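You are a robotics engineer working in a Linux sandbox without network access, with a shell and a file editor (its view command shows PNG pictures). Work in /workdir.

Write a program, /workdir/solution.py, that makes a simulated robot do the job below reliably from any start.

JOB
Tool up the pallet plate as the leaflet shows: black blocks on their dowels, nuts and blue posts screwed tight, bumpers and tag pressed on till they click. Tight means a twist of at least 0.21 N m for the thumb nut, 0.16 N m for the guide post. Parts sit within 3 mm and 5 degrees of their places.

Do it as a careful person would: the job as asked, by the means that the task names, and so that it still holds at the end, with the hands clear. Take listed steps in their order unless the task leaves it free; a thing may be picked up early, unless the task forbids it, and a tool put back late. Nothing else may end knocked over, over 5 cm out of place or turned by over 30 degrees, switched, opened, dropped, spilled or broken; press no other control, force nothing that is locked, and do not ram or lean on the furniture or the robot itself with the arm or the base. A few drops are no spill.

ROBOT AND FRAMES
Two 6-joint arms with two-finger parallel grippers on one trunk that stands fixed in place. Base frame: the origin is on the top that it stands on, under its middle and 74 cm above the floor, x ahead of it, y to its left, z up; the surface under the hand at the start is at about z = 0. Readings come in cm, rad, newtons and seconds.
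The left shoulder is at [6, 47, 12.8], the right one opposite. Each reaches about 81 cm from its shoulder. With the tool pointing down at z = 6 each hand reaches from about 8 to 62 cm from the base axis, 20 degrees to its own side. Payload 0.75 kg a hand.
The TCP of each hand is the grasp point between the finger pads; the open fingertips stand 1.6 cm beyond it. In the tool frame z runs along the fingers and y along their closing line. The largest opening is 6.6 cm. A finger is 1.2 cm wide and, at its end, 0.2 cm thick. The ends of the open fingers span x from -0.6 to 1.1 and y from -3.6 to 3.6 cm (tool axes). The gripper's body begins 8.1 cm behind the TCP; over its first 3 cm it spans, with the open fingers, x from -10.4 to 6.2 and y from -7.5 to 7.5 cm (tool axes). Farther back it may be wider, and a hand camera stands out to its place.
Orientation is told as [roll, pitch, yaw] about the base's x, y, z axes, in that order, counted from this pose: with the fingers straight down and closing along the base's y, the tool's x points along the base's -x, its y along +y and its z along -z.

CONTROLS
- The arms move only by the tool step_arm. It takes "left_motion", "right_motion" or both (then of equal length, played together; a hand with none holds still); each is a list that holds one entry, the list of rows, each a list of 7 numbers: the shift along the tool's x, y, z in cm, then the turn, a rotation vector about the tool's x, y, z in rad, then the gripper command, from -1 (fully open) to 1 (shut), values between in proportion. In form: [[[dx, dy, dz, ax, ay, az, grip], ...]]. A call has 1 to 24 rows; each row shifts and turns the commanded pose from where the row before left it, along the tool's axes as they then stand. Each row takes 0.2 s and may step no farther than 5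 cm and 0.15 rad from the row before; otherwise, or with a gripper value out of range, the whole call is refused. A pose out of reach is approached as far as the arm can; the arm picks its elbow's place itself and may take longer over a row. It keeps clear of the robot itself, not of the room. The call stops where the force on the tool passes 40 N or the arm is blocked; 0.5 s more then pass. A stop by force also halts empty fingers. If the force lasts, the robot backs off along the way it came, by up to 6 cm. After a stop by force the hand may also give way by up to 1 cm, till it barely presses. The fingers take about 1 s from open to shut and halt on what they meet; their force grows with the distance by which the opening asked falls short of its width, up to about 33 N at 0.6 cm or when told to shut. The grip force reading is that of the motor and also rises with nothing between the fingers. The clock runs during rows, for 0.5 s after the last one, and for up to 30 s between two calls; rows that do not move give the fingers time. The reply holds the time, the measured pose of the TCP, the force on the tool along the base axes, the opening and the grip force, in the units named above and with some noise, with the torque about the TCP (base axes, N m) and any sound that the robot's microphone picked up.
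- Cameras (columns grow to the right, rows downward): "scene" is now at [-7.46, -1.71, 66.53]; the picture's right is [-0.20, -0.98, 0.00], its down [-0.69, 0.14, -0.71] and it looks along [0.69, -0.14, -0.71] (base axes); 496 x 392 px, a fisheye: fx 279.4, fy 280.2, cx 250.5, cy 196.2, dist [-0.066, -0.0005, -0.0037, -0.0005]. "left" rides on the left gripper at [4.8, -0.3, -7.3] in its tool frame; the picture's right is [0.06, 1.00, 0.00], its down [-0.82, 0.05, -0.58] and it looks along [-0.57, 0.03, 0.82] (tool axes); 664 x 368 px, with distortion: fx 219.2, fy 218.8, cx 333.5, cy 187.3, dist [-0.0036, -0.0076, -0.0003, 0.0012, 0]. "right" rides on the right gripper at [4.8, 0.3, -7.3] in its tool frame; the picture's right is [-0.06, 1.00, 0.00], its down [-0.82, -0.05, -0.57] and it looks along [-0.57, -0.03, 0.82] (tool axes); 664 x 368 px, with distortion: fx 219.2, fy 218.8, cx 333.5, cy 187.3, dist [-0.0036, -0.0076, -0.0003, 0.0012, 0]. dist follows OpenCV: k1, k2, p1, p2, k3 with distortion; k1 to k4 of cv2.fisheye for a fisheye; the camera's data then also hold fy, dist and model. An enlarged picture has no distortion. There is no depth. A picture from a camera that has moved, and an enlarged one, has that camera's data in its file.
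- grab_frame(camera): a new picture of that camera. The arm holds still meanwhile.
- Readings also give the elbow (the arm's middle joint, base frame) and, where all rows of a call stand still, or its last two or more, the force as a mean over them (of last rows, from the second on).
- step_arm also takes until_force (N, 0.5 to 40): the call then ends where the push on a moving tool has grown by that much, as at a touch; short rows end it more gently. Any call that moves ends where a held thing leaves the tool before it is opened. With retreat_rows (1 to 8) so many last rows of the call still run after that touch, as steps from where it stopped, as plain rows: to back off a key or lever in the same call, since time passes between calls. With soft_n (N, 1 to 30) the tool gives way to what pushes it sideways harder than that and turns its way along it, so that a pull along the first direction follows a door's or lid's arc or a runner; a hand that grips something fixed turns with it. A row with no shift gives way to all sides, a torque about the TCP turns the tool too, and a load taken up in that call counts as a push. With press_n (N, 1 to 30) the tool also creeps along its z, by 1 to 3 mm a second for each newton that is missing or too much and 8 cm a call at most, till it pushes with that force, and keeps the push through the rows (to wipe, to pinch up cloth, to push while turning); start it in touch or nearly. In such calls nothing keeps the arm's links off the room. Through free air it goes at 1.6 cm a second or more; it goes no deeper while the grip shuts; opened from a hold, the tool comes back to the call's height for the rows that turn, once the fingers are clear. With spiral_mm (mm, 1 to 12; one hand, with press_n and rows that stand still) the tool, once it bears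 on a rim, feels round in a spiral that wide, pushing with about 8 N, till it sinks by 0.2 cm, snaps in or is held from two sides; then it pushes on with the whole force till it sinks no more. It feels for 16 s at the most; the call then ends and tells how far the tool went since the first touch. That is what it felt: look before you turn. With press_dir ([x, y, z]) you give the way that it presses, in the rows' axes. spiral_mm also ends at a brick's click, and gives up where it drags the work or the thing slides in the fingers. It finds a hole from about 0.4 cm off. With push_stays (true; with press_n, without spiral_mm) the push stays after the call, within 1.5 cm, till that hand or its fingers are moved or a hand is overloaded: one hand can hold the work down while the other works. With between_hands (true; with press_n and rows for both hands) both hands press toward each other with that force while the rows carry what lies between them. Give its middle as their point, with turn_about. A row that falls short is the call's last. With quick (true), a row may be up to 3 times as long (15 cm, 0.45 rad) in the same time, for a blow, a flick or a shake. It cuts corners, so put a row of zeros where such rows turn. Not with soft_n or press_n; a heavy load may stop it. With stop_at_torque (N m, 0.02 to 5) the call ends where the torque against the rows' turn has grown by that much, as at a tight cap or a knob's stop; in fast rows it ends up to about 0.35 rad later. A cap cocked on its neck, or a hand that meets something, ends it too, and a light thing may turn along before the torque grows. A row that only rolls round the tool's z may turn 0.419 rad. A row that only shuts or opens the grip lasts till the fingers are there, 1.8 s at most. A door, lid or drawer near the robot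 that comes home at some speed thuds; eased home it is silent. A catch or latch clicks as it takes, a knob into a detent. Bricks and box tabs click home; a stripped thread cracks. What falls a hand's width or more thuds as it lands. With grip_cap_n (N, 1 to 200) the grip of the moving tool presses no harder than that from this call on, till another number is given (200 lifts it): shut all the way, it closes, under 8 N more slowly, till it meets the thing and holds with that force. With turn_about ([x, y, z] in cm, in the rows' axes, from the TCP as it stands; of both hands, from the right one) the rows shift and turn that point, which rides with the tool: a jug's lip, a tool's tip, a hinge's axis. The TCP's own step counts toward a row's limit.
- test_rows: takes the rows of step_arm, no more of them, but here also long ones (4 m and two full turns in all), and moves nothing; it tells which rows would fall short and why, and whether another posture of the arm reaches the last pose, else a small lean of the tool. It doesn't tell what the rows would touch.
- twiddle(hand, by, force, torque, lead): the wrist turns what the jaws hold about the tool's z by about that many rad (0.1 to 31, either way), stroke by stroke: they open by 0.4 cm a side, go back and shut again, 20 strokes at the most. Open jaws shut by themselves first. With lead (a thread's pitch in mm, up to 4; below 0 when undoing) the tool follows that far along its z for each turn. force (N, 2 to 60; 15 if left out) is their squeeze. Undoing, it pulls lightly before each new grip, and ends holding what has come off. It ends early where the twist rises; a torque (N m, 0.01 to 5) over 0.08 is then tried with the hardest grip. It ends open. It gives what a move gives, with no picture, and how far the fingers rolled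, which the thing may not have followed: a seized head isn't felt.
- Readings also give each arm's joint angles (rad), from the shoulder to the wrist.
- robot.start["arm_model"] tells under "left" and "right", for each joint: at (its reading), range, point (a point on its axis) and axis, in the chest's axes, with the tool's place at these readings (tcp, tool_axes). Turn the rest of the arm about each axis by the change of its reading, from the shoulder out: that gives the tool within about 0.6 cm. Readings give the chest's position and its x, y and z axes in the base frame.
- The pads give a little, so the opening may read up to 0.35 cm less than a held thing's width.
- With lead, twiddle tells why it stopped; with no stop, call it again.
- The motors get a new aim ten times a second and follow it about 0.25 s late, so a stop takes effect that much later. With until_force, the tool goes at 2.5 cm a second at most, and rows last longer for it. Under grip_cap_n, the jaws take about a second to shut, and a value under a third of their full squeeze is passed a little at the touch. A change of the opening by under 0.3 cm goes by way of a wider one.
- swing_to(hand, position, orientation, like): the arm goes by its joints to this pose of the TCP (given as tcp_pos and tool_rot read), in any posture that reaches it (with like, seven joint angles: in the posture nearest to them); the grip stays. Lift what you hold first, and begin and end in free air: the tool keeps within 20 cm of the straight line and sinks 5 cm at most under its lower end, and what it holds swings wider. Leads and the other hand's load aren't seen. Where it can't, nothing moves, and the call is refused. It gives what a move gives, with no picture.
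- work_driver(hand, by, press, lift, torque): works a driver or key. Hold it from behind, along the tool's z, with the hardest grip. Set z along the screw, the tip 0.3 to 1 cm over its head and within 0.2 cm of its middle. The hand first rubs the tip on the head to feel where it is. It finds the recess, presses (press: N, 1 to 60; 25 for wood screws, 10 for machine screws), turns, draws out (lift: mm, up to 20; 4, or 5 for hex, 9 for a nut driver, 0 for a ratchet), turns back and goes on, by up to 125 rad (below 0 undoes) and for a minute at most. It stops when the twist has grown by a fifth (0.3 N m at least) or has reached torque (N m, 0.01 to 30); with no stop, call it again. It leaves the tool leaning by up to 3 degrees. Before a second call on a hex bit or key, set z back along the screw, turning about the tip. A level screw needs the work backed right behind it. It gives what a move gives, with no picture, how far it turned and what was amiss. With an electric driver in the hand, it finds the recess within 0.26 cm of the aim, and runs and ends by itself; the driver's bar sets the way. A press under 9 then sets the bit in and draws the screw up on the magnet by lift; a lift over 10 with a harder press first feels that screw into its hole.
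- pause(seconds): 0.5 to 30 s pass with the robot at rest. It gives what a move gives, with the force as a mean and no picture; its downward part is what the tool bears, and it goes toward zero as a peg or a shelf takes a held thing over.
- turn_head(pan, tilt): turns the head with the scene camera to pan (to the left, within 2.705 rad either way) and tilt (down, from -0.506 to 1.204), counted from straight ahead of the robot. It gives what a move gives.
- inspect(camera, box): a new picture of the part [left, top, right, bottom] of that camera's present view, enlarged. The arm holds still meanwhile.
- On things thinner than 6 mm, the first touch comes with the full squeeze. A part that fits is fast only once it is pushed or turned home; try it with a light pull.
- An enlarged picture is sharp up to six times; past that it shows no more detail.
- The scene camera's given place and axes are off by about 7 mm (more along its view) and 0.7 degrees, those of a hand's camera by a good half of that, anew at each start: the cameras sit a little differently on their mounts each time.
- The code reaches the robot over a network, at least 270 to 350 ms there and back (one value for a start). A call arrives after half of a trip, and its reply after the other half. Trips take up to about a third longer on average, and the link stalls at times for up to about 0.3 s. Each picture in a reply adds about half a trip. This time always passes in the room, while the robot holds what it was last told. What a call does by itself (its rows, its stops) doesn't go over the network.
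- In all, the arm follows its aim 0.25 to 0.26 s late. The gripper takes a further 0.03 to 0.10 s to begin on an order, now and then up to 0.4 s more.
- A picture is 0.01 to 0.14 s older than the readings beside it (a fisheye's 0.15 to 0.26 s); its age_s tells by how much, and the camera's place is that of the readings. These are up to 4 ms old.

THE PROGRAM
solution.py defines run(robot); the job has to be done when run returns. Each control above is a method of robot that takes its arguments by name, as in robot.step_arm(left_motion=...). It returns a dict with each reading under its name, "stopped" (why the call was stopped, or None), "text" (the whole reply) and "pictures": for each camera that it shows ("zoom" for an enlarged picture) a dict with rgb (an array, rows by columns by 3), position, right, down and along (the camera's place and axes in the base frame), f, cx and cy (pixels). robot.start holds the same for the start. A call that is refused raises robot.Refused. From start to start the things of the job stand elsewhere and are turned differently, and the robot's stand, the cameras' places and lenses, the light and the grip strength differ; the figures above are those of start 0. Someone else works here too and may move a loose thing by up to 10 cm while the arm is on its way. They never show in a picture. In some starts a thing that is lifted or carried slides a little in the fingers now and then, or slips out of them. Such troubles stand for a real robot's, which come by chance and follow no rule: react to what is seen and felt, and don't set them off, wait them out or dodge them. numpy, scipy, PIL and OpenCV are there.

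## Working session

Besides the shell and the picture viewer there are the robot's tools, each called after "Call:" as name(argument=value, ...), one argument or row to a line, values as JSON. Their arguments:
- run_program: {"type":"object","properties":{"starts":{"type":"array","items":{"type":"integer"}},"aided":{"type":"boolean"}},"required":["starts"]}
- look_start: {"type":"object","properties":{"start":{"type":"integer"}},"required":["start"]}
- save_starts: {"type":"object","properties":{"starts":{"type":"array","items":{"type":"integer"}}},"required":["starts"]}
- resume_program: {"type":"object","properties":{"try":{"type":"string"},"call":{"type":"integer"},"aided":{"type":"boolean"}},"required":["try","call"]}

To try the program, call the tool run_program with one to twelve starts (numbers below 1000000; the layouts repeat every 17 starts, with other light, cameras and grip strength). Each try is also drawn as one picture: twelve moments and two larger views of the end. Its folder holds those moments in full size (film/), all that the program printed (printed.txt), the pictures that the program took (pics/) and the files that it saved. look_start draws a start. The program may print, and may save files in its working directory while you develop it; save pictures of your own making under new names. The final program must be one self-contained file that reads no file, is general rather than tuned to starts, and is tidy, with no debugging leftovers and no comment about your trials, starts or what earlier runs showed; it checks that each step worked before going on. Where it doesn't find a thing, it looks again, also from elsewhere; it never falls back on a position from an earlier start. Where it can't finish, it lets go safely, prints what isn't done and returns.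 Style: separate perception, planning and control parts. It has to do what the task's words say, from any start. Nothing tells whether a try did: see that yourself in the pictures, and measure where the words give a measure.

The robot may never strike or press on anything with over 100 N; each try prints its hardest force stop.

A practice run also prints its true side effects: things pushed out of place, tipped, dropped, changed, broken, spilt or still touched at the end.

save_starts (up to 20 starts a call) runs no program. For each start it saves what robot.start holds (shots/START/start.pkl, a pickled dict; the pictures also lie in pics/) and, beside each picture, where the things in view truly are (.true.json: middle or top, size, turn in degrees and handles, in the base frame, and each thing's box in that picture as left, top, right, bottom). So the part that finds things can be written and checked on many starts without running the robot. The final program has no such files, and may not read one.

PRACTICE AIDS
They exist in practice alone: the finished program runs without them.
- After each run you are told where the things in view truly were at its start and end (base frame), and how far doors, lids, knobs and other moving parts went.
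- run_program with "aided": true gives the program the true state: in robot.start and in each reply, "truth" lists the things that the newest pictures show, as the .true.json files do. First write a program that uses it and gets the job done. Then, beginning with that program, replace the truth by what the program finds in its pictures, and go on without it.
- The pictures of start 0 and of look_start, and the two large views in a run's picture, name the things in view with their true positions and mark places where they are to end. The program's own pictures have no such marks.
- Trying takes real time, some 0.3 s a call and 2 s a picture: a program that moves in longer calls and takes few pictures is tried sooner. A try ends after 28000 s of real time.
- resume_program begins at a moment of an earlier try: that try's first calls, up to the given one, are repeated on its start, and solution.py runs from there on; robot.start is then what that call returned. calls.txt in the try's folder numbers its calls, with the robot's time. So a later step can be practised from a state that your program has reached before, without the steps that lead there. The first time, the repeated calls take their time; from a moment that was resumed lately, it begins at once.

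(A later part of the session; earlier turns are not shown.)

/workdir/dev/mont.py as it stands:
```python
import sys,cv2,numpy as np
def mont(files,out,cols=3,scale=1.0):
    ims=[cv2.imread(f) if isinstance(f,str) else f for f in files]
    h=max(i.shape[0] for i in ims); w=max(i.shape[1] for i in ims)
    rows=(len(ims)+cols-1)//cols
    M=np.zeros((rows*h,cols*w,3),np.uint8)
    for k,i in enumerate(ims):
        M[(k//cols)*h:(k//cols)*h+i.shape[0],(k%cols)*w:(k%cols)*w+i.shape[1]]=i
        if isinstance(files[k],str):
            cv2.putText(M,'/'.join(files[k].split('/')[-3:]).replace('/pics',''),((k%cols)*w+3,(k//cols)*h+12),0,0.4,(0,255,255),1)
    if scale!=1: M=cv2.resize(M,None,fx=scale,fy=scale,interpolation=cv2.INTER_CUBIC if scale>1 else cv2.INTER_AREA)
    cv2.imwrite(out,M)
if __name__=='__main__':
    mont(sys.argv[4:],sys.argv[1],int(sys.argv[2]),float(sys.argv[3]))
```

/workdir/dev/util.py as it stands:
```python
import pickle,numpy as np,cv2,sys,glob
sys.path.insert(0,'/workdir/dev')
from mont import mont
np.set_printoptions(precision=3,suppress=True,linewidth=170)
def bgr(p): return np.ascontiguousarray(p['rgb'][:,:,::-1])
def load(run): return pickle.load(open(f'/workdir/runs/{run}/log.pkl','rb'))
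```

```bash
mkdir -p /workdir/dev/src; cd /workdir/dev/src; cat > 00_head.py <<'E'
"""Tools up the pallet plate as its leaflet shows.

Lengths are in cm and angles in rad; a pose is a 4 x 4 matrix. The file has five parts:
geometry, the shapes of the things, perception, planning and control, and the job on top of them.
"""
import itertools
from dataclasses import dataclass, field

import cv2
import numpy as np
from scipy.spatial.transform import Rotation

cv2.setNumThreads(1)
E
cat > 10_geometry.py <<'E'


# ======================================================================================
# Geometry
# ======================================================================================

TOOL_DOWN = np.diag([-1.0, 1.0, -1.0, 1.0])


def pose_of(position=(0, 0, 0), turn=(0, 0, 0)):
    """The pose with this origin and rotation vector."""
    pose = np.eye(4)
    pose[:3, :3] = cv2.Rodrigues(np.asarray(turn, float))[0]
    pose[:3, 3] = position
    return pose


def upright(x, y, z=0.0, yaw=0.0):
    return pose_of((x, y, z), (0, 0, yaw))


def inverse(pose):
    out = np.eye(4)
    out[:3, :3] = pose[:3, :3].T
    out[:3, 3] = -pose[:3, :3].T @ pose[:3, 3]
    return out


def apply(pose, points):
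    return np.asarray(points, float) @ pose[:3, :3].T + pose[:3, 3]


def twist_of(pose):
    """Origin and rotation vector of a pose, as six numbers."""
    return np.r_[pose[:3, 3], Rotation.from_matrix(pose[:3, :3]).as_rotvec()]


def from_twist(twist):
    return pose_of(twist[:3], twist[3:])


def shifted(pose, shift):
    """The pose moved along the axes of the frame that it is given in."""
    return pose_of(shift) @ pose


def raised(pose, height):
    return shifted(pose, (0, 0, height))


def yaw_of(pose):
    return np.arctan2(pose[1, 0], pose[0, 0])


def tilt_of(pose):
    return np.arccos(np.clip(pose[2, 2], -1, 1))


def wrap(angle, period=2 * np.pi):
    return (angle + period / 2) % period - period / 2


def unit(vectors):
    return vectors / np.maximum(np.linalg.norm(vectors, axis=-1, keepdims=True), 1e-9)


class Solid:
    """A convex body: a rectangle (half sides `core`) widened by the radius that `profile` gives
    for each height. With no core it is a body of revolution."""

    def __init__(self, profile, core=(0.0, 0.0), at=(0.0, 0.0), rings=None):
        self.profile = np.array(profile, float)
        self.core = np.array(core, float)
        self.at = np.array(at, float)
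        self.rings = range(len(self.profile)) if rings is None else rings
        radius, height = self.profile.T
        slopes = unit(np.c_[np.diff(height), -np.diff(radius)])
        self.faces = np.vstack([[0, -1], slopes, [0, 1]])
        self.middle = np.r_[self.at, (height[0] + height[-1]) / 2]
        self.reach = np.hypot(np.hypot(*self.core) + radius.max(), (height[-1] - height[0]) / 2)
        angles = np.arange(16) * np.pi / 8
        ways = np.c_[np.cos(angles), np.sin(angles)]
        planes = [[0, 0, -1, -height[0]], [0, 0, 1, height[-1]]]
        for (r, z), (out, up) in zip(self.profile, slopes):
            offset = out * (np.abs(ways) @ self.core + ways @ self.at + r) + up * z
            planes += np.c_[out * ways, np.full(16, up), offset].tolist()
        self.planes = np.array(planes)

    def ring(self, radius, spacing):
        """Points around the body at one radius, with their outward directions."""
        count = int(np.clip(np.pi * radius / 2 / spacing, 2, 12))
        points, ways = [], []
        for quarter in range(4):
            angles = (quarter + (np.arange(count) + 0.5) / count) * np.pi / 2
            way = np.c_[np.cos(angles), np.sin(angles)]
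            points.append(np.sign(way) * self.core + radius * way)
            ways.append(way)
            out = np.round([np.cos(quarter * np.pi / 2), np.sin(quarter * np.pi / 2)])
            side = np.array([-out[1], out[0]])
            half = np.abs(side) @ self.core
            steps = min(int(2 * half / spacing), 40)
            along = ((np.arange(steps) + 0.5) / max(steps, 1) * 2 - 1) * half
            points.append(out * (self.core + radius) + along[:, None] * side)
            ways.append(np.tile(out, (steps, 1)))
        return np.vstack(points) + self.at, np.vstack(ways)

    def outline(self, eye, spacing):
        """Points on the edges that an eye sees, with the edges' directions."""
        points, tangents = [], []
        for index in self.rings:
            radius, height = self.profile[index]
            flat, ways = self.ring(radius, spacing)
            ring = np.c_[flat, np.full(len(flat), height)]
            sight = eye - ring
            level = np.sum(sight[:, :2] * ways, axis=1)
            facing = [out * level + up * sight[:, 2] > 0 for out, up in self.faces[index:index + 2]]
            seen = facing[0] | facing[1]
            points.append(ring[seen])
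            tangents.append(np.c_[-ways[:, 1], ways[:, 0], np.zeros(len(ways))][seen])
        angles = np.linspace(0, 2 * np.pi, 181) + 0.01
        ways = np.c_[np.cos(angles), np.sin(angles)]
        corners = np.sign(ways) * self.core + self.at
        for low, high, (out, up) in zip(self.profile, self.profile[1:], self.faces[1:]):
            steps = min(int(np.hypot(*(high - low)) / spacing), 30)
            facing = out * (np.sum((eye[:2] - corners) * ways, axis=1) - low[0]) + up * (eye[2] - low[1])
            for k in np.flatnonzero(facing[1:] * facing[:-1] < 0) if steps else ():
                start, end = (np.r_[corners[k] + r * ways[k], z] for r, z in (low, high))
                points.append(start + ((np.arange(steps) + 0.5) / steps)[:, None] * (end - start))
                tangents.append(np.tile(unit(end - start), (steps, 1)))
        return np.vstack(points), np.vstack(tangents)

    def hides(self, eye, points, margin):
        """Which points lie behind the body, grown by the margin."""
        hidden = np.zeros(len(points), bool)
        rays = points - eye
        share = np.clip(rays @ (self.middle - eye) / np.sum(rays * rays, axis=1), 0, 1)
        near = np.linalg.norm(eye + share[:, None] * rays - self.middle, axis=1) < self.reach + margin + 0.1
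        if near.any():
            room = self.planes[:, 3] + margin - self.planes[:, :3] @ eye
            rate = rays[near] @ self.planes[:, :3].T
            limit = room / np.where(np.abs(rate) < 1e-9, 1e-9, rate)
            enter = np.where(rate < 0, limit, 0).max(axis=1)
            leave = np.where(rate >= 0, limit, 1).min(axis=1)
            hidden[near] = enter < np.minimum(leave, 1)
        return hidden

    def distance(self, points):
        """About how far points lie outside the body."""
        flat = np.maximum(np.abs(points[:, :2] - self.at) - self.core, 0)
        side = np.linalg.norm(flat, axis=1) - self.profile[:, 0].max()
        end = np.abs(points[:, 2] - self.middle[2]) - (self.profile[-1, 1] - self.middle[2])
        return np.hypot(np.maximum(side, 0), np.maximum(end, 0)) + np.minimum(np.maximum(side, end), 0)

    def corners(self):
        rings = [np.c_[flat, np.full(len(flat), z)]
                 for r, z in self.profile for flat in [self.ring(r, max(r / 3, self.core.max() / 2))[0]]]
        return np.vstack(rings)


class Shape:
    """Convex solids, and flat marks on top of them such as the rims of holes."""

    def __init__(self, solids, marks=()):
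        self.solids = list(solids)
        self.marks = list(marks)
        self.hull = np.vstack([solid.corners() for solid in self.solids])
        self.height = self.hull[:, 2].max()
        self.radius = np.linalg.norm(self.hull[:, :2], axis=1).max()

    def outline(self, eye, focal, pixels):
        """Visible edge points about so many pixels apart, their directions, and their owners."""
        points, tangents, owners = [], [], []
        for index, piece in enumerate(self.solids + self.marks):
            spacing = pixels * np.linalg.norm(eye - piece.middle) / focal
            if index >= len(self.solids) and eye[2] < piece.middle[2]:
                continue
            piece_points, piece_tangents = piece.outline(eye, spacing)
            points.append(piece_points)
            tangents.append(piece_tangents)
            owners.append(np.full(len(piece_points), index))
        points, tangents, owners = np.vstack(points), np.vstack(tangents), np.concatenate(owners)
        seen = np.ones(len(points), bool)
        for index, solid in enumerate(self.solids):
            seen &= (owners == index) | ~solid.hides(eye, points, -0.02)
        return points[seen], tangents[seen], owners[seen]

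    def hides(self, eye, points, margin):
        return np.any([solid.hides(eye, points, margin) for solid in self.solids], axis=0)

    def distance(self, points):
        return np.min([solid.distance(points) for solid in self.solids], axis=0)


def mark(x, y, z, radius, core=(0, 0)):
    """A flat outline on a top face."""
    return Solid([(radius, z - 1e-3), (radius, z)], core, (x, y), rings=[1])
E
cat > 30_edges.py <<'E'


# ======================================================================================
# Perception: pictures, and shapes fitted to their edges
# ======================================================================================

class View:
    """An undistorted picture. `read` is its camera's pose as told, `pose` as believed."""

    def __init__(self, picture):
        self.rgb = picture["rgb"]
        self.focal = picture["f"]
        self.centre = np.array([picture["cx"], picture["cy"]], float)
        self.read = np.eye(4)
        axes = np.c_[picture["right"], picture["down"], picture["along"]]
        self.read[:3, :3] = Rotation.from_matrix(axes).as_matrix()
        self.read[:3, 3] = picture["position"]
        self.pose = self.read.copy()
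        self.size = np.array(self.rgb.shape[1::-1])
        self.blind = np.zeros(self.rgb.shape[:2], np.uint8)
        self._slopes = None

    @property
    def eye(self):
        return self.pose[:3, 3]

    @property
    def slopes(self):
        """The colours' slopes along columns and rows, with the dark tones stretched."""
        if self._slopes is None:
            image = cv2.GaussianBlur(np.sqrt(self.rgb.astype(np.float32) + 12) * 22, (0, 0), 0.6)
            self._slopes = [cv2.Scharr(image, -1, *order, scale=1 / 32) for order in ((1, 0), (0, 1))]
        return self._slopes

    def project(self, points):
        local = apply(inverse(self.pose), points)
        return self.focal * local[..., :2] / np.maximum(local[..., 2:], 0.1) + self.centre

    def rays(self, pixels):
        flat = (np.asarray(pixels, float) - self.centre) / self.focal
        return np.concatenate([flat, np.ones_like(flat[..., :1])], axis=-1) @ self.pose[:3, :3].T

    def on_level(self, pixels, height):
        rays = self.rays(pixels)
        return self.eye + rays * (height - self.eye[2]) / np.minimum(rays[..., 2:], -1e-3)

    def sees(self, pixels, border=3):
        inside = np.all((pixels >= border) & (pixels < self.size - 1 - border), axis=-1)
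        column, row = np.moveaxis(np.clip(np.round(pixels), 0, self.size - 1).astype(int), -1, 0)
        return inside & (self.blind[row, column] == 0)


def sample(image, pixels):
    """The image's values at a two-dimensional array of places."""
    return cv2.remap(image, pixels.astype(np.float32), None, cv2.INTER_LINEAR, borderMode=cv2.BORDER_REPLICATE)


class Edges:
    """A shape's visible outline in a view, with the picture's edges that lie near each point of it."""

    SPACING = 2.5
    FAINT = 2.5

    def __init__(self, view, shape, pose, others, reach):
        self.view = view
        points, tangents, owners = shape.outline(apply(inverse(pose), view.eye), view.focal, self.SPACING)
        world = apply(pose, points)
        pixels = view.project(world)
        seen = view.sees(pixels)
        for other, other_pose in others:
            if seen.any():
                back = inverse(other_pose)
                seen[seen] = ~other.hides(apply(back, view.eye), apply(back, world[seen]), 0.03)
        self.points, self.owners, self.pixels = points[seen], owners[seen], pixels[seen]
        along = unit(view.project(apply(pose, self.points + 0.01 * tangents[seen])) - self.pixels)
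        self.normals = np.c_[-along[:, 1], along[:, 0]]
        steps = np.arange(-reach - 1, reach + 2.0)
        self.offsets = np.zeros((len(self.points), len(steps) - 2))
        self.strengths = np.zeros_like(self.offsets)
        if len(self.points):
            self._search(steps, along)

    def _search(self, steps, along):
        places = self.pixels[:, None] + steps[:, None] * self.normals[:, None]
        by_column, by_row = (sample(slope, places) for slope in self.view.slopes)
        across, aside = (np.linalg.norm(by_column * way[:, None, :1] + by_row * way[:, None, 1:], axis=2) / 3 ** 0.5
                         for way in (self.normals, along))
        before, here, after = across[:, :-2], across[:, 1:-1], across[:, 2:]
        peak = (here > before) & (here >= after) & self.view.sees(places[:, 1:-1], 0)
        self.offsets = steps[1:-1] + 0.5 * (before - after) / np.minimum(before - 2 * here + after, -1e-6)
        clean = np.maximum(here - 1.2 * aside[:, 1:-1], 0)
        self.strengths = peak * clean ** 2 / (clean ** 2 + self.FAINT ** 2)

    def match(self, pose, blur):
        """For each point, with the shape at this pose: how far the edge lies off it, and how surely."""
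        moved = np.sum((self.view.project(apply(pose, self.points)) - self.pixels) * self.normals, axis=1)
        gaps = np.clip(self.offsets - moved[:, None], -99, 99)
        weights = self.strengths * np.exp(-0.5 * (gaps / blur) ** 2)
        total = weights.sum(axis=1)
        return np.sum(weights * gaps, axis=1) / np.maximum(total, 1e-9), total / (total + 0.3), weights.max(axis=1)

    def rates(self, pose, pivot):
        """How the points move along their normals with a twist of the shape about the pivot."""
        world = apply(pose, self.points)
        local = apply(inverse(self.view.pose), world)
        depth = np.maximum(local[:, 2:], 0.1)
        push = np.c_[self.normals, -np.sum(self.normals * local[:, :2] / depth, axis=1)] * self.view.focal / depth
        push = push @ self.view.pose[:3, :3].T @ pivot[:3, :3]
        return np.c_[push, np.cross(apply(inverse(pivot), world), push)]


@dataclass
class Fit:
    pose: np.ndarray
    score: float
    count: int
    information: np.ndarray
    edges: list = field(repr=False)


def fit_shape(views, shape, pose, spread, pivot=None, others=(), reach=6):
    """Moves a shape from `pose` onto the edges of the views. `spread` tells how far it is expected
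    to move along and about the pivot's axes, `reach` how many pixels off it may be."""
    pivot = pose if pivot is None else pivot
    local = inverse(pivot) @ pose
    prior = np.diag(1 / np.square(spread))
    twist = np.zeros(6)
    information = np.zeros((6, 6))
    while True:
        edges = [Edges(view, shape, pose, others, int(reach) + 1) for view in views]
        for blur in np.geomspace(max(reach / 2, 0.9), max(reach / 5, 0.7), 6):
            information, pull = np.zeros((6, 6)), np.zeros(6)
            for edge in edges:
                gaps, sureness, _ = edge.match(pose, blur)
                rates = edge.rates(pose, pivot @ from_twist(twist))
                weighted = rates.T * sureness / (2 * blur) ** 2
                information += weighted @ rates
                pull += weighted @ gaps
            step = np.linalg.solve(information + prior, pull - prior @ twist)
            twist = twist_of(from_twist(twist) @ from_twist(step))
            pose = pivot @ from_twist(twist) @ local
        if reach <= 2:
            break
        reach = max(reach / 2, 2)
    agreement = np.concatenate([edge.match(pose, 0.8)[2] for edge in edges])
    return Fit(pose, agreement.mean() if len(agreement) else 0.0, len(agreement), information, edges)
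E
cat > /workdir/dev/build.py <<'E'
import glob,sys
out=sys.argv[1] if len(sys.argv)>1 else '/workdir/dev/lib.py'
open(out,'w').write(''.join(open(f).read() for f in sorted(glob.glob('/workdir/dev/src/*.py'))))
E
cd /workdir; python3 dev/build.py
cat >> dev/util.py <<'E'
def draw(view,shape,pose,img=None,scale=2,color=(0,255,0),others=(),crop=None):
    import lib
    if img is None: img=cv2.resize(np.ascontiguousarray(view.rgb[:,:,::-1]),None,fx=scale,fy=scale,interpolation=cv2.INTER_CUBIC)
    e=lib.Edges(view,shape,pose,others,2)
    a=e.match(pose,0.8)[2] if len(e.points) else []
    for p,s in zip(e.pixels,a):
        x,y=np.round((p+0.5)*scale-0.5).astype(int)
        c=color if s>0.3 else (0,0,255)
        if scale>=3: cv2.circle(img,(int(x),int(y)),1,c,-1)
        else: img[y,x]=c
    return img
E
python3 - <<'E'
import sys; sys.path.insert(0,'dev')
from util import *
L=load('005_start1')
S=[r['pictures']['zoom'] for t,r in L if t=='scene']
H=[r['pictures']['zoom'] for t,r in L if t=='right']
H2=[r['pictures']['zoom'] for t,r in L if t=='left']
def crop(p,x,y,w=30,s=7):
    return cv2.resize(bgr(p)[max(y-w,0):y+w,max(x-w,0):x+w],None,fx=s,fy=s,interpolation=cv2.INTER_CUBIC)
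mont([crop(S[6],82,342),crop(S[6],437,336),crop(S[6],346,262),crop(S[6],349,182),crop(S[7],119,252),crop(S[7],237,330),crop(H[5],143,53),crop(H[5],570,32),crop(H[5],455,152),crop(H[8],190,113),crop(H[6],108,82),crop(H[6],406,240)],'view/a.png',4,1)
E
```

```text
(no output)
```

View /workdir/view/a.png

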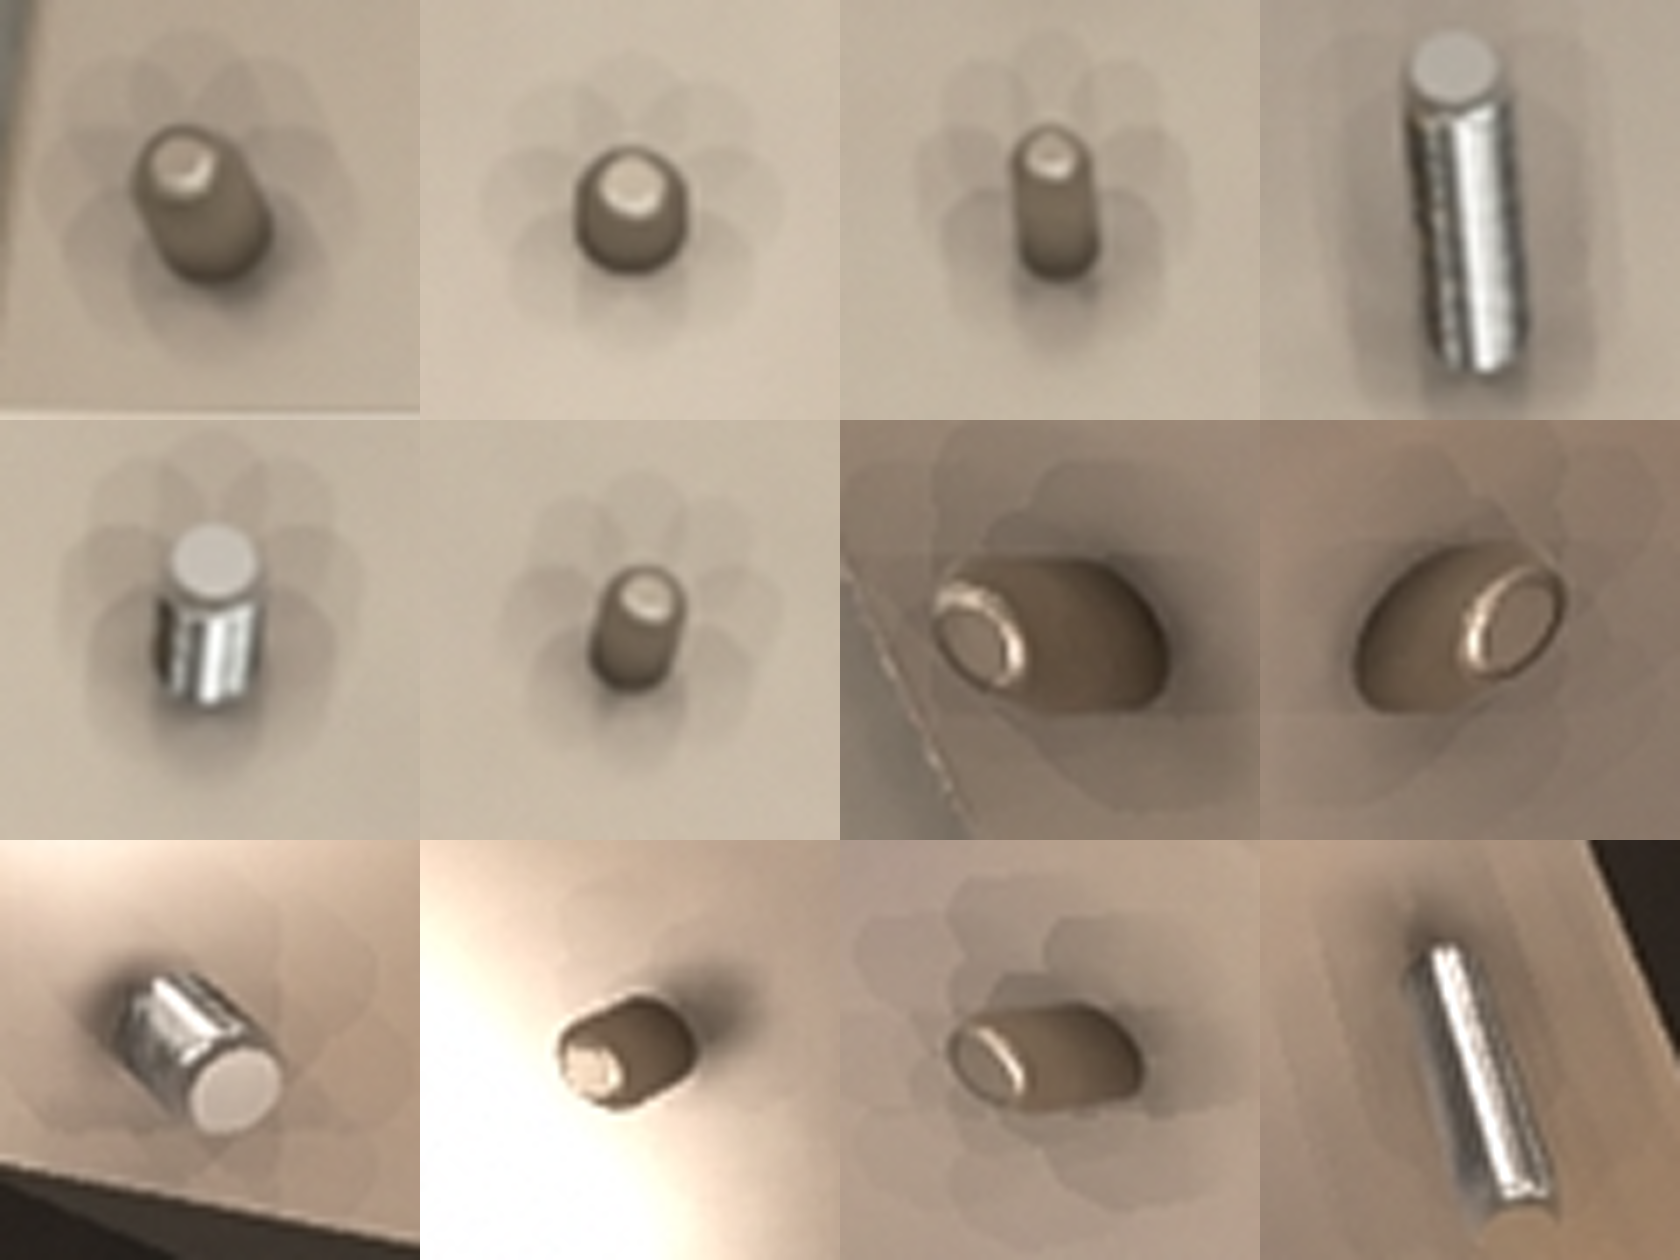

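```bash
cd /workdir/dev/src; python3 - <<'E'
s=open('10_geometry.py').read()
s=s.replace('''for each height. With no core it is a body of revolution."""

    def __init__(self, profile, core=(0.0, 0.0), at=(0.0, 0.0), rings=None):''','''for each height. With no core it is a body of revolution. Its contour always shows as an edge;
    `creases` numbers the profile's points whose rings show inside the contour too."""

    def __init__(self, profile, core=(0.0, 0.0), at=(0.0, 0.0), creases=()):''')
s=s.replace('''        self.rings = range(len(self.profile)) if rings is None else rings
''','''        self.creases = creases
''')
s=s.replace('''        for index in self.rings:
            radius, height = self.profile[index]
''','''        for index, (radius, height) in enumerate(self.profile):
''')
s=s.replace("seen = facing[0] | facing[1]","seen = facing[0] | facing[1] if index in self.creases else facing[0] ^ facing[1]")
s=s.replace('''    return Solid([(radius, z - 1e-3), (radius, z)], core, (x, y), rings=[1])''','''    return Solid([(radius, z - 1e-3), (radius, z)], core, (x, y))''')
open('10_geometry.py','w').write(s)
s=open('30_edges.py').read()
s=s.replace('''        self._slopes = None

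''','''        self._slopes = self._streaks = None

''',1)
s=s.replace('''    def project(self, points):''','''    @property
    def streaks(self):
        """For eight directions of its normal, how clearly an edge passes near each pixel."""
        if self._streaks is None:
            by_column, by_row = self.slopes
            xx, xy, yy = (np.mean(a * b, axis=2) for a, b in
                          ((by_column, by_column), (by_column, by_row), (by_row, by_row)))
            across = [np.sqrt(np.maximum(c * c * xx + 2 * c * s * xy + s * s * yy, 0))
                      for c, s in ((np.cos(a), np.sin(a)) for a in np.arange(8, dtype=np.float32) * np.pi / 8)]
            self._streaks = np.empty((8, *xx.shape), np.float32)
            for k in range(8):
                clean = np.maximum(across[k] - 1.2 * across[(k + 4) % 8], 0) ** 2
                self._streaks[k] = cv2.GaussianBlur(clean / (clean + 3.5 ** 2), (0, 0), 0.8)
            self._streaks -= 0.7 * cv2.blur(self._streaks.mean(axis=0), (15, 15))
            self._streaks[:, self.blind > 0] = 0
        return self._streaks

    def project(self, points):''')
s+='''

def slide(view, pixels, normals, reach):
    """How well an outline lies on the view's edges for each shift of up to `reach` pixels."""
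    total = np.zeros((2 * reach + 1, 2 * reach + 1), np.float32)
    directions = np.round(np.arctan2(normals[:, 1], normals[:, 0]) * 8 / np.pi).astype(int) % 8
    width, height = view.size
    for (column, row), direction in zip(np.round(pixels).astype(int) - reach, directions):
        left, top = max(column, 0), max(row, 0)
        right, bottom = min(column + len(total), width), min(row + len(total), height)
        if left < right and top < bottom:
            total[top - row:bottom - row, left - column:right - column] += \\
                view.streaks[direction, top:bottom, left:right]
    return total / max(len(pixels), 1)


def summits(scores, count, apart=7):
    """The highest local maxima of a map made by `slide`: their shifts and scores."""
    rows, columns = np.nonzero(scores == cv2.dilate(scores, np.ones((apart, apart))))
    best = np.argsort(-scores[rows, columns])[:count]
    return np.c_[columns, rows][best] - len(scores) // 2, scores[rows, columns][best]


def trace(view, shape, pose):
    """A shape's outline in a view, inside the picture or not: pixels, normals and owners."""
    points, tangents, owners = shape.outline(apply(inverse(pose), view.eye), view.focal, 3)
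    pixels = view.project(apply(pose, points))
    along = unit(view.project(apply(pose, points + 0.01 * tangents)) - pixels)
    return pixels, np.c_[-along[:, 1], along[:, 0]], owners


def match_pattern(view, shape, pose, spread, pivot, reach):
    """Poses, best first, at which a shape's many small pieces all lie on something like them."""
    pixels, normals, owners = trace(view, shape, pose)
    pieces = shape.solids + shape.marks
    middles, maps = [], []
    for index in np.unique(owners):
        middle = apply(pose, pieces[index].middle)
        place = view.project(middle)
        if pieces[index].reach < 3 and np.all(np.abs(place - view.size / 2) < view.size / 2 + reach / 2):
            middles.append(middle)
            maps.append(slide(view, pixels[owners == index], normals[owners == index], reach))
    if len(maps) < 3:
        return []
    middles = np.array(middles)
    places = view.project(middles)

    def moved(twist):
        return view.project(apply(pivot @ from_twist(twist) @ inverse(pivot), middles)) - places

    def rates_at(twist):
        return np.stack([(moved(twist + step) - moved(twist)) / 1e-3 for step in 1e-3 * np.eye(6)], axis=2) * spread

    rates = rates_at(np.zeros(6))
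    peaks = [summits(scores, 5) for scores in maps]
    owner = np.concatenate([np.full(len(shifts), k) for k, (shifts, _) in enumerate(peaks)])
    shifts, heights = (np.concatenate(column) for column in zip(*peaks))
    first, second = np.nonzero(owner[:, None] < owner)
    design = np.concatenate([rates[owner[first]], rates[owner[second]]], axis=1)
    gram = design @ design.transpose(0, 2, 1) + 4 * np.eye(4)
    guesses = (design.transpose(0, 2, 1) @ np.linalg.solve(gram, np.c_[shifts[first], shifts[second]][..., None]))[..., 0]
    misses = np.linalg.norm(np.einsum("pak,gk->gpa", rates[owner], guesses) - shifts, axis=2)
    votes = np.sum(heights * np.exp(-0.5 * (misses / 4) ** 2), axis=1) - 0.02 * np.sum(guesses ** 2, axis=1)
    results = []
    for guess in guesses[np.argsort(-votes)[:25]]:
        for blur in (6, 4, 3, 2):
            gaps = shifts - moved(guess * spread)[owner]
            weights = np.maximum(heights, 0) * np.exp(-0.5 * np.sum(gaps ** 2, axis=1) / blur ** 2)
            design = rates_at(guess * spread)[owner]
            normal = np.einsum("p,pak,pal->kl", weights, design, design) + np.eye(6)
            guess = guess + np.linalg.solve(normal, np.einsum("p,pak,pa->k", weights, design, gaps) - guess)
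        if all(np.abs(moved(guess * spread) - moved(other * spread)).max() > 4 for _, other in results):
            results.append((weights.sum() - 0.02 * guess @ guess, guess))
    results.sort(key=lambda result: -result[0])
    return [pivot @ from_twist(guess * spread) @ inverse(pivot) @ pose for _, guess in results[:3]]
'''
open('30_edges.py','w').write(s)
E
cd /workdir; python3 dev/build.py; cat > dev/ba.py <<'E'
import sys; sys.path.insert(0,'/workdir/dev')
from util import *
from lib import *
PEG={'bNL':('b',-8.75,18.1),'bFL':('b',8.75,18.1),'bNR':('b',-8.75,-18.1),'bFR':('b',8.75,-18.1),'tag':('t',-8.25,0.25),
'studL':('s',0,12.66),'studS':('s',0,4.98),'dL':('d',5.35,12.7),'dS':('d',-4.0,4.98),'pF':('p',3.4,-3.7),'pN':('p',-3.4,-3.7),
'lF1':('l',7.9,-9.6),'lF2':('l',7.9,-12.3),'lN1':('l',-7.9,-9.6),'lN2':('l',-7.9,-12.3),'tF':('l',2,-13),'tN':('l',-2,-13)}
# r, h, tip r, taper length
TYP={'b':[0.42,1.2,0.25,0.35],'t':[0.4,0.7,0.25,0.3],'s':[0.4,3.5,0.33,0.07],'d':[0.3,1.4,0.2,0.3],'p':[0.4,1.3,0.33,0.07],'l':[0.3,1.0,0.2,0.3]}
def peg(t,x,y,TYP=TYP):
    r,h,r2,l=TYP[t]
    return Solid([(r,0),(r,h-l),(r2,h)],at=(x,y),creases=[2] if t in 'sp' else [])
def plate(PEG=PEG,TYP=TYP):
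    return Shape([peg(*v,TYP=TYP) for v in PEG.values()],[mark(0,17.87,0.0,0.5),mark(0,-17.87,0.0,0.5)])
def blind(v):
    g=v.rgb.max(2)
    m=(g<70).astype(np.uint8)
    m=cv2.morphologyEx(m,cv2.MORPH_OPEN,np.ones((9,9)))
    v.blind=cv2.dilate(m,np.ones((9,9)))
if __name__=='__main__':
    import time
    sh=plate(); out={}
    for run in ('005_start0','005_start1','005_start3','005_start5'):
        L=load(run)
        S=[View(r['pictures']['zoom']) for t,r in L if t=='scene']
        t0=time.time()
        P0=upright(30,0,1.2)
        c=match_pattern(S[0],sh,P0,np.array([4,4,.5,.01,.01,.15]),P0,70)
        fs=[fit_shape([S[0]],sh,p,np.array([1,1,1,.02,.02,.1]),reach=4) for p in c]
        print(run,[(round(f.score,2),twist_of(f.pose)) for f in fs],time.time()-t0)
        P=max(fs,key=lambda f:f.score).pose
        res=[]
        for k in (1,6,7):
            f=fit_shape([S[k]],sh,P,np.array([1,1,1,.02,.02,.1]),reach=6); res.append(('scene',k,f.pose,f.score)); print('  scene',k,round(f.score,2),twist_of(f.pose))
        P=upright(P[0,3],P[1,3],1.2,yaw_of(P))
        for i,(t,r) in enumerate(L):
            if t in('left','right'):
                v=View(r['pictures']['zoom']); blind(v); t0=time.time()
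                sp=np.array([.8,.8,.8,.05,.05,.05])
                c=match_pattern(v,sh,P,sp,v.pose,55)
                fs=[fit_shape([v],sh,p,sp,pivot=v.pose,reach=4) for p in c]
                if not fs: print('none'); continue
                f=max(fs,key=lambda f:f.score*f.count**.5)
                true=P@inverse(f.pose)@v.read
                d=twist_of(inverse(v.read)@true)
                if run=='005_start1': print('  ',t,[round(g.score,2) for g in fs],f.count,d[:3],np.degrees(d[3:]),'%.1f'%(time.time()-t0))
                res.append((t,i,f.pose,f.score))
        print(np.round([r[3] for r in res],2))
        out[run]=(P,res)
    pickle.dump(out,open('/workdir/dev/ba0.pkl','wb'))
E
python3 dev/ba.py
```

```text
005_start0 [(np.float64(0.65), array([31.993, -5.697, -1.661, -0.015,  0.005,  0.001]))] 0.624932050704956
  scene 1 0.68 [32.079 -5.725 -1.785 -0.017  0.001 -0.   ]
  scene 6 0.71 [32.042 -5.738 -1.798 -0.013  0.001  0.003]
  scene 7 0.68 [32.083 -5.742 -1.858 -0.012 -0.002  0.001]
[0.68 0.71 0.68 0.66 0.66 0.61 0.75 0.63 0.59 0.61 0.67 0.49 0.65 0.57 0.76 0.62 0.65 0.63 0.67 0.63 0.58 0.6  0.67 0.65 0.62 0.57 0.45 0.72 0.59 0.61 0.62 0.6  0.62
 0.55 0.64]
005_start1 [(np.float64(0.63), array([29.731,  0.411,  1.191,  0.002,  0.006, -0.002]))] 0.5180878639221191
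  scene 1 0.67 [29.847  0.344  1.008  0.008  0.004 -0.001]
  scene 6 0.71 [30.033  0.297  0.964  0.011  0.002 -0.   ]
  scene 7 0.72 [29.895  0.31   1.212  0.012  0.007 -0.001]
   left [np.float64(0.69)] 256 [-0.062  0.552 -1.788] [ 1.483  0.969 -4.086] 0.6
   left [np.float64(0.71)] 261 [-0.504  0.108 -1.946] [-0.156  0.241 -4.415] 0.6
   left [np.float64(0.64)] 300 [-0.685 -0.568 -2.092] [-2.042  1.036 -4.126] 0.6
   left [np.float64(0.74)] 177 [-0.096 -0.053 -2.015] [ 0.328  0.61  -4.688] 0.6
   left [np.float64(0.64)] 245 [-0.416  0.876 -1.497] [ 1.836  1.981 -3.256] 0.6
   left [np.float64(0.52), np.float64(0.52)] 195 [-0.083  0.362 -1.468] [ 1.364  1.159 -4.558] 0.7
   left [np.float64(0.59), np.float64(0.59), np.float64(0.58)] 320 [-0.534  0.023 -1.58 ] [ 0.05   0.573 -4.601] 0.9
   left [np.float64(0.59), np.float64(0.55)] 327 [-0.832 -0.586 -1.649] [-2.003  1.332 -4.306] 0.7
   left [np.float64(0.64), np.float64(0.63)] 214 [-0.541  0.814 -0.938] [ 1.509  2.572 -3.523] 0.7
   left [np.float64(0.68)] 259 [-0.033  0.514 -1.76 ] [ 1.457  0.972 -4.097] 0.6
   left [np.float64(0.64)] 278 [-0.651 -0.728 -2.39 ] [-2.068  1.258 -3.836] 0.6
   left [np.float64(0.71)] 197 [ 0.06   0.113 -2.148] [ 1.556  1.161 -4.098] 0.6
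   left [np.float64(0.64)] 233 [-0.291 -0.768 -2.51 ] [-0.424  0.247 -4.603] 0.7
   left [np.float64(0.66)] 226 [ 0.15   0.383 -1.645] [ 1.593  0.775 -3.814] 0.6
   left [np.float64(0.67)] 290 [-0.108  0.646 -1.646] [ 1.577  1.384 -4.224] 0.6
   left [np.float64(0.69)] 262 [-0.026  0.579 -1.77 ] [ 1.576  0.944 -4.091] 0.6
   right [np.float64(0.63)] 287 [ 1.04   0.151 -0.528] [-2.631  0.143  1.122] 0.5
   right [np.float64(0.61)] 271 [ 1.209  0.817 -0.122] [-2.243 -1.527  0.139] 0.6
   right [np.float64(0.62)] 286 [ 0.479  0.989 -0.212] [-0.078 -2.455 -0.856] 0.6
   right [np.float64(0.78)] 167 [ 1.009  0.249 -0.344] [-2.718 -1.079 -0.14 ] 0.5
   right [np.float64(0.75)] 212 [ 0.731 -0.282 -0.826] [-2.017  1.532  2.23 ] 0.5
   right [np.float64(0.6)] 265 [ 0.913 -0.09  -0.315] [-2.65   0.509  0.517] 0.5
   right [np.float64(0.55)] 236 [1.265 0.441 0.169] [-2.746 -1.19  -0.166] 0.5
   right [np.float64(0.58)] 270 [0.541 0.988 0.209] [-0.082 -2.064 -1.148] 0.5
   right [np.float64(0.72)] 204 [ 0.341 -0.351 -0.604] [-1.129  2.045  1.834] 0.5
   right [np.float64(0.62)] 292 [ 1.016  0.093 -0.508] [-2.677  0.188  1.141] 0.5
   right [np.float64(0.63)] 271 [ 0.308  0.767 -0.533] [ 0.295 -2.392 -0.763] 0.5
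   right [np.float64(0.71)] 178 [ 0.799 -0.509 -0.761] [-3.177  1.003  1.545] 0.5
   right [np.float64(0.66)] 258 [ 1.076  0.166 -0.545] [-2.605 -1.736 -0.146] 0.5
   right [np.float64(0.67)] 259 [ 0.941  0.199 -0.658] [-2.71   0.084  1.677] 0.5
   right [np.float64(0.6)] 265 [ 0.986  0.077 -0.662] [-3.024  0.832  1.302] 0.8
   right [np.float64(0.64)] 287 [ 1.036  0.197 -0.563] [-2.538  0.143  1.116] 0.6
[0.67 0.71 0.72 0.69 0.71 0.64 0.74 0.64 0.52 0.59 0.59 0.64 0.68 0.64 0.71 0.64 0.66 0.67 0.69 0.63 0.61 0.62 0.78 0.75 0.6  0.55 0.58 0.72 0.62 0.63 0.71 0.66 0.67
 0.6  0.64]
005_start3 [(np.float64(0.61), array([31.194,  5.461, -0.741, -0.007, -0.003, -0.001]))] 0.5748496055603027
  scene 1 0.68 [31.279  5.434 -0.865 -0.002 -0.009 -0.   ]
  scene 6 0.66 [31.33   5.436 -0.936  0.    -0.013  0.   ]
  scene 7 0.77 [31.171  5.43  -0.66   0.002 -0.006 -0.   ]
[0.68 0.66 0.77 0.53 0.63 0.53 0.55 0.55 0.47 0.58 0.55 0.5  0.52 0.54 0.57 0.59 0.53 0.53 0.55 0.59 0.54 0.57 0.68 0.67 0.71 0.51 0.48 0.68 0.62 0.57 0.73 0.57 0.58
 0.56 0.59]
005_start5 [(np.float64(0.56), array([31.216,  4.475, -0.29 , -0.009, -0.001, -0.005]))] 0.552201509475708
  scene 1 0.62 [31.16   4.471 -0.184 -0.012  0.001 -0.007]
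  scene 6 0.54 [31.406  4.429 -0.488 -0.007 -0.01  -0.005]
  scene 7 0.7 [31.221  4.421 -0.182 -0.004 -0.002 -0.005]
[0.62 0.54 0.7  0.64 0.7  0.63 0.65 0.59 0.54 0.67 0.61 0.51 0.62 0.66 0.6  0.68 0.64 0.63 0.64 0.63 0.59 0.62 0.77 0.73 0.7  0.59 0.56 0.78 0.61 0.62 0.82 0.61 0.62
 0.59 0.63]
```

```bash
cd /workdir; cat > dev/ba2.py <<'E'
import sys; sys.path.insert(0,'/workdir/dev')
from ba import *
out=pickle.load(open('/workdir/dev/ba0.pkl','rb'))
V=[]
for run in ('005_start0','005_start1','005_start5'):
    L=load(run); P,res=out[run]
    S=[r['pictures']['zoom'] for t,r in L if t=='scene']
    for t,i,pose,sc in res:
        if t=='scene': 
            if i==1: continue
            v=View(S[i])
        else:
            if i%2==0 and False: continue
            v=View(L[i][1]['pictures']['zoom']); blind(v)
            if (inverse(pose)@v.read)[2,3]>24.5: continue
        v.pose=inverse(pose)@v.read; V.append(v)
    del L
print(len(V))
I=np.eye(4)
def tscore(t,TYP):
    sh=Shape([peg(*v,TYP=TYP) for v in PEG.values() if v[0]==t]); tot=[]
    for v in V[::2]:
        e=Edges(v,sh,I,(),2)
        if len(e.points): tot.append(e.match(I,0.7)[2])
    return np.concatenate(tot).mean()
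for it in range(3):
    for t in TYP:
        best=tscore(t,TYP)
        for k,st in ((1,.06),(0,.015),(2,.025),(3,.08)):
            if t in 'sp' and k==3: continue
            for sg in (1,-1):
                while True:
                    T2={a:list(b) for a,b in TYP.items()}; T2[t][k]+=sg*st/(1+it*.5)
                    if T2[t][2]>T2[t][0]-.005 or T2[t][3]>T2[t][1]-.02 or T2[t][3]<.03: break
                    s=tscore(t,T2)
                    if s>best: best=s; TYP[t]=T2[t]
                    else: break
        print(t,np.round(TYP[t],3),round(best,3),flush=True)
    for rep in range(2):
        for k,(t,x,y) in PEG.items():
            f=fit_shape(V,Shape([peg(t,0,0,TYP)]),upright(x,y),np.array([.2,.2,1e-4,1e-5,1e-5,1e-5]),reach=3)
            PEG[k]=(t,f.pose[0,3],f.pose[1,3])
        sh=Shape([peg(*v,TYP=TYP) for v in PEG.values()]); sc=[]
        for v in V:
            f=fit_shape([v],sh,I,np.array([.3,.3,.3,.02,.02,.02]),pivot=v.pose,reach=2); v.pose=inverse(f.pose)@v.pose; sc.append(f.score)
        print(np.mean(sc))
for k,v in PEG.items(): print(k,np.round(v[1:],3))
for v in V: v._slopes=v._streaks=None
pickle.dump((PEG,TYP,V),open('/workdir/dev/ba1.pkl','wb'))
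E
time python3 dev/ba2.py | tail -27
```

```text
0.7260589041897937
0.7280830613164466
b [0.412 1.2   0.288 0.35 ] 0.784
t [0.413 0.7   0.288 0.3  ] 0.827
s [0.41  3.57  0.297 0.07 ] 0.608
d [0.315 1.44  0.208 0.26 ] 0.781
p [0.413 1.4   0.297 0.07 ] 0.58
l [0.315 1.06  0.204 0.247] 0.834
0.7295193835836058
0.7300107915159212
bNL [-8.747 18.067]
bFL [ 8.751 18.089]
bNR [ -8.729 -18.094]
bFR [  8.699 -18.106]
tag [-8.208  0.271]
studL [ 0.008 12.68 ]
studS [-0.006  4.967]
dL [ 5.221 12.674]
dS [-4.155  4.954]
pF [ 3.423 -3.674]
pN [-3.437 -3.676]
lF1 [ 7.882 -9.597]
lF2 [  7.876 -12.295]
lN1 [-7.897 -9.593]
lN2 [ -7.896 -12.29 ]
tF [  1.967 -13.021]
tN [ -1.979 -13.019]
real	4m36.841s
user	4m25.574s
sys	0m1.390s
```

```bash
cd /workdir; cat > solution.py <<'E'
import numpy as np, pickle, time, os, json
def run(robot):
    log=[('start',robot.start)]
    def rec(tag,r):
        log.append((tag,r)); return r
    park={'left':[30,52,30],'right':[30,-52,30]}
    for h in park: rec('park',robot.swing_to(hand=h,position=park[h],orientation=[0,0,0]))
    things={}
    for pan,tilt in ((0,1.0),(0.65,0.95),(-0.65,0.95)):
        robot.turn_head(pan=pan,tilt=tilt)
        r=rec('scene',robot.inspect(camera='scene',box=[130,76,370,316]))
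        for t in r['truth']: things[(t['name'],tuple(t['centre']))]=t
    seen=set()
    for (n,c),t in things.items():
        if n in seen or n=='leaflet': continue
        seen.add(n)
        h='left' if c[1]>0 else 'right'
        r=robot.turn_head(pan=float(np.arctan2(c[1],c[0]+3)),tilt=float(min(1.2,np.arctan2(65-c[2],np.hypot(c[0]+8,c[1])))))
        w=35 if max(t['size'])<10 else 45
        rec(('zoom',t),robot.inspect(camera='scene',box=[250-w,196-w,250+w,196+w]))
    seen=set()
    for (n,c),t in things.items():
        if n in seen or n=='leaflet': continue
        seen.add(n)
        h='left' if c[1]>0 else 'right'
        s=np.array([6,47 if h=='left' else -47]); d=np.array(c[:2])-s; az=np.arctan2(d[1],d[0]); d=d/np.linalg.norm(d)
        top=t['foot_top_z'][1]
        try:
            robot.swing_to(hand=h,position=[c[0],c[1],24],orientation=[0,0,az])
            for back,z in ((0,max(top+5,10)),(6,max(top+5,10))):
                p=np.array(c[:2])-back*d
                rec('sw',robot.swing_to(hand=h,position=[p[0],p[1],z],orientation=[0,0,az]))
                rec(('hand',t),robot.inspect(camera=h,box=[230,40,450,200] if back==0 else [230,110,450,270]))
            robot.swing_to(hand=h,position=[p[0],p[1],24],orientation=[0,0,az])
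        except robot.Refused as e: print(n,e)
    robot.swing_to(hand='right',position=park['right'],orientation=[0,0,0])
    robot.turn_head(pan=0.2,tilt=0.7)
    for yaw in (0,90,-90,-170):
        rec('sw',robot.swing_to(hand='left',position=[25,15,16],orientation=[0,0,float(np.radians(yaw))]))
        rec('grip',robot.inspect(camera='scene',box=[150,110,330,290]))
    robot.swing_to(hand='left',position=[25,15,16],orientation=[0,0,0])
    for g in (-1,-0.5,0,0.5,1):
        rec('w',robot.step_arm(left_motion=[[[0,0,0,0,0,0,g]]]))
        rec('fing',robot.inspect(camera='left',box=[0,0,664,368]))
    pickle.dump(log,open('log.pkl','wb'))
E
```

```text
(no output)
```

Call:
run_program(
  starts=[1],
  aided=true,
)

```text
start 1: the program ran to its end; ended at 121 s after 99 calls; force stops 0; side effects: none; picture: runs/006_start1/film.png
truly, at the start (base frame, cm): long nest bar middle [19.2, 24.6, 1.1], turned -65.0 degrees; locating pin middle [36.1, 23.2, 2.2], turned -65.0 degrees; low stop block middle [11.9, -18.5, 1.8], turned -125.0 degrees; short nest bar middle [29.4, 37.5, 1.1], turned 148.0 degrees; low stop block middle [29.3, -33.2, 1.8], turned 109.0 degrees; tall rest block middle [20.0, -40.9, 4.8], turned -156.0 degrees; thumb nut middle [11.6, 7.5, 0.8], turned 0.0 degrees; thumb nut middle [51.6, 39.1, 0.8], turned 62.0 degrees; guide post middle [37.5, -25.4, 7.7], turned -90.0 degrees; guide post middle [37.5, -32.6, 7.7], turned -90.0 degrees; corner bumper middle [17.3, -27.5, 1.0], turned -74.0 degrees; corner bumper middle [43.9, -21.0, 1.0], turned 145.0 degrees; corner bumper middle [7.4, -25.5, 1.0], turned -155.0 degrees; corner bumper middle [46.0, -36.6, 1.0], turned 24.0 degrees; data tag middle [19.2,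 38.0, 0.6], turned -39.0 degrees; leaflet middle [58.6, 1.4, 13.3], turned -93.0 degrees
truly, at the end (base frame, cm): long nest bar middle [19.2, 24.6, 1.1], turned -65.0 degrees; locating pin middle [36.1, 23.2, 2.2], turned -65.0 degrees; low stop block middle [11.9, -18.5, 1.8], turned -125.0 degrees; short nest bar middle [29.4, 37.5, 1.1], turned 148.0 degrees; locating pin middle [16.0, 5.8, 2.2], turned 138.0 degrees; low stop block middle [29.3, -33.2, 1.8], turned 109.0 degrees; tall rest block middle [20.0, -40.9, 4.8], turned -156.0 degrees; thumb nut middle [11.6, 7.5, 0.8], turned 0.0 degrees; thumb nut middle [51.6, 39.1, 0.8], turned 62.0 degrees; guide post middle [37.5, -25.4, 7.7], turned -90.0 degrees; guide post middle [37.5, -32.6, 7.7], turned -90.0 degrees; corner bumper middle [17.3, -27.5, 1.0], turned -74.0 degrees; corner bumper middle [43.9, -21.0, 1.0], turned 145.0 degrees; corner bumper middle [7.4, -25.5, 1.0], turned -155.0 degrees; corner bumper middle [46.0, -36.6, 1.0], turned 24.0 degrees; data tag middle [19.2, 38.0, 0.6], turned -39.0 degrees
data tag it found no way there; nothing moved
```

```bash
cd /workdir; python3 - <<'E'
import sys; sys.path.insert(0,'dev')
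from util import *
L=load('006_start1')
mont([bgr(r['pictures']['zoom']) for t,r in L if t[0]=='hand'],'view/a.png',4,0.7)
mont([bgr(r['pictures']['zoom']) for t,r in L if t=='grip'],'view/b.png',4,0.9)
E
```

```text
(no output)
```

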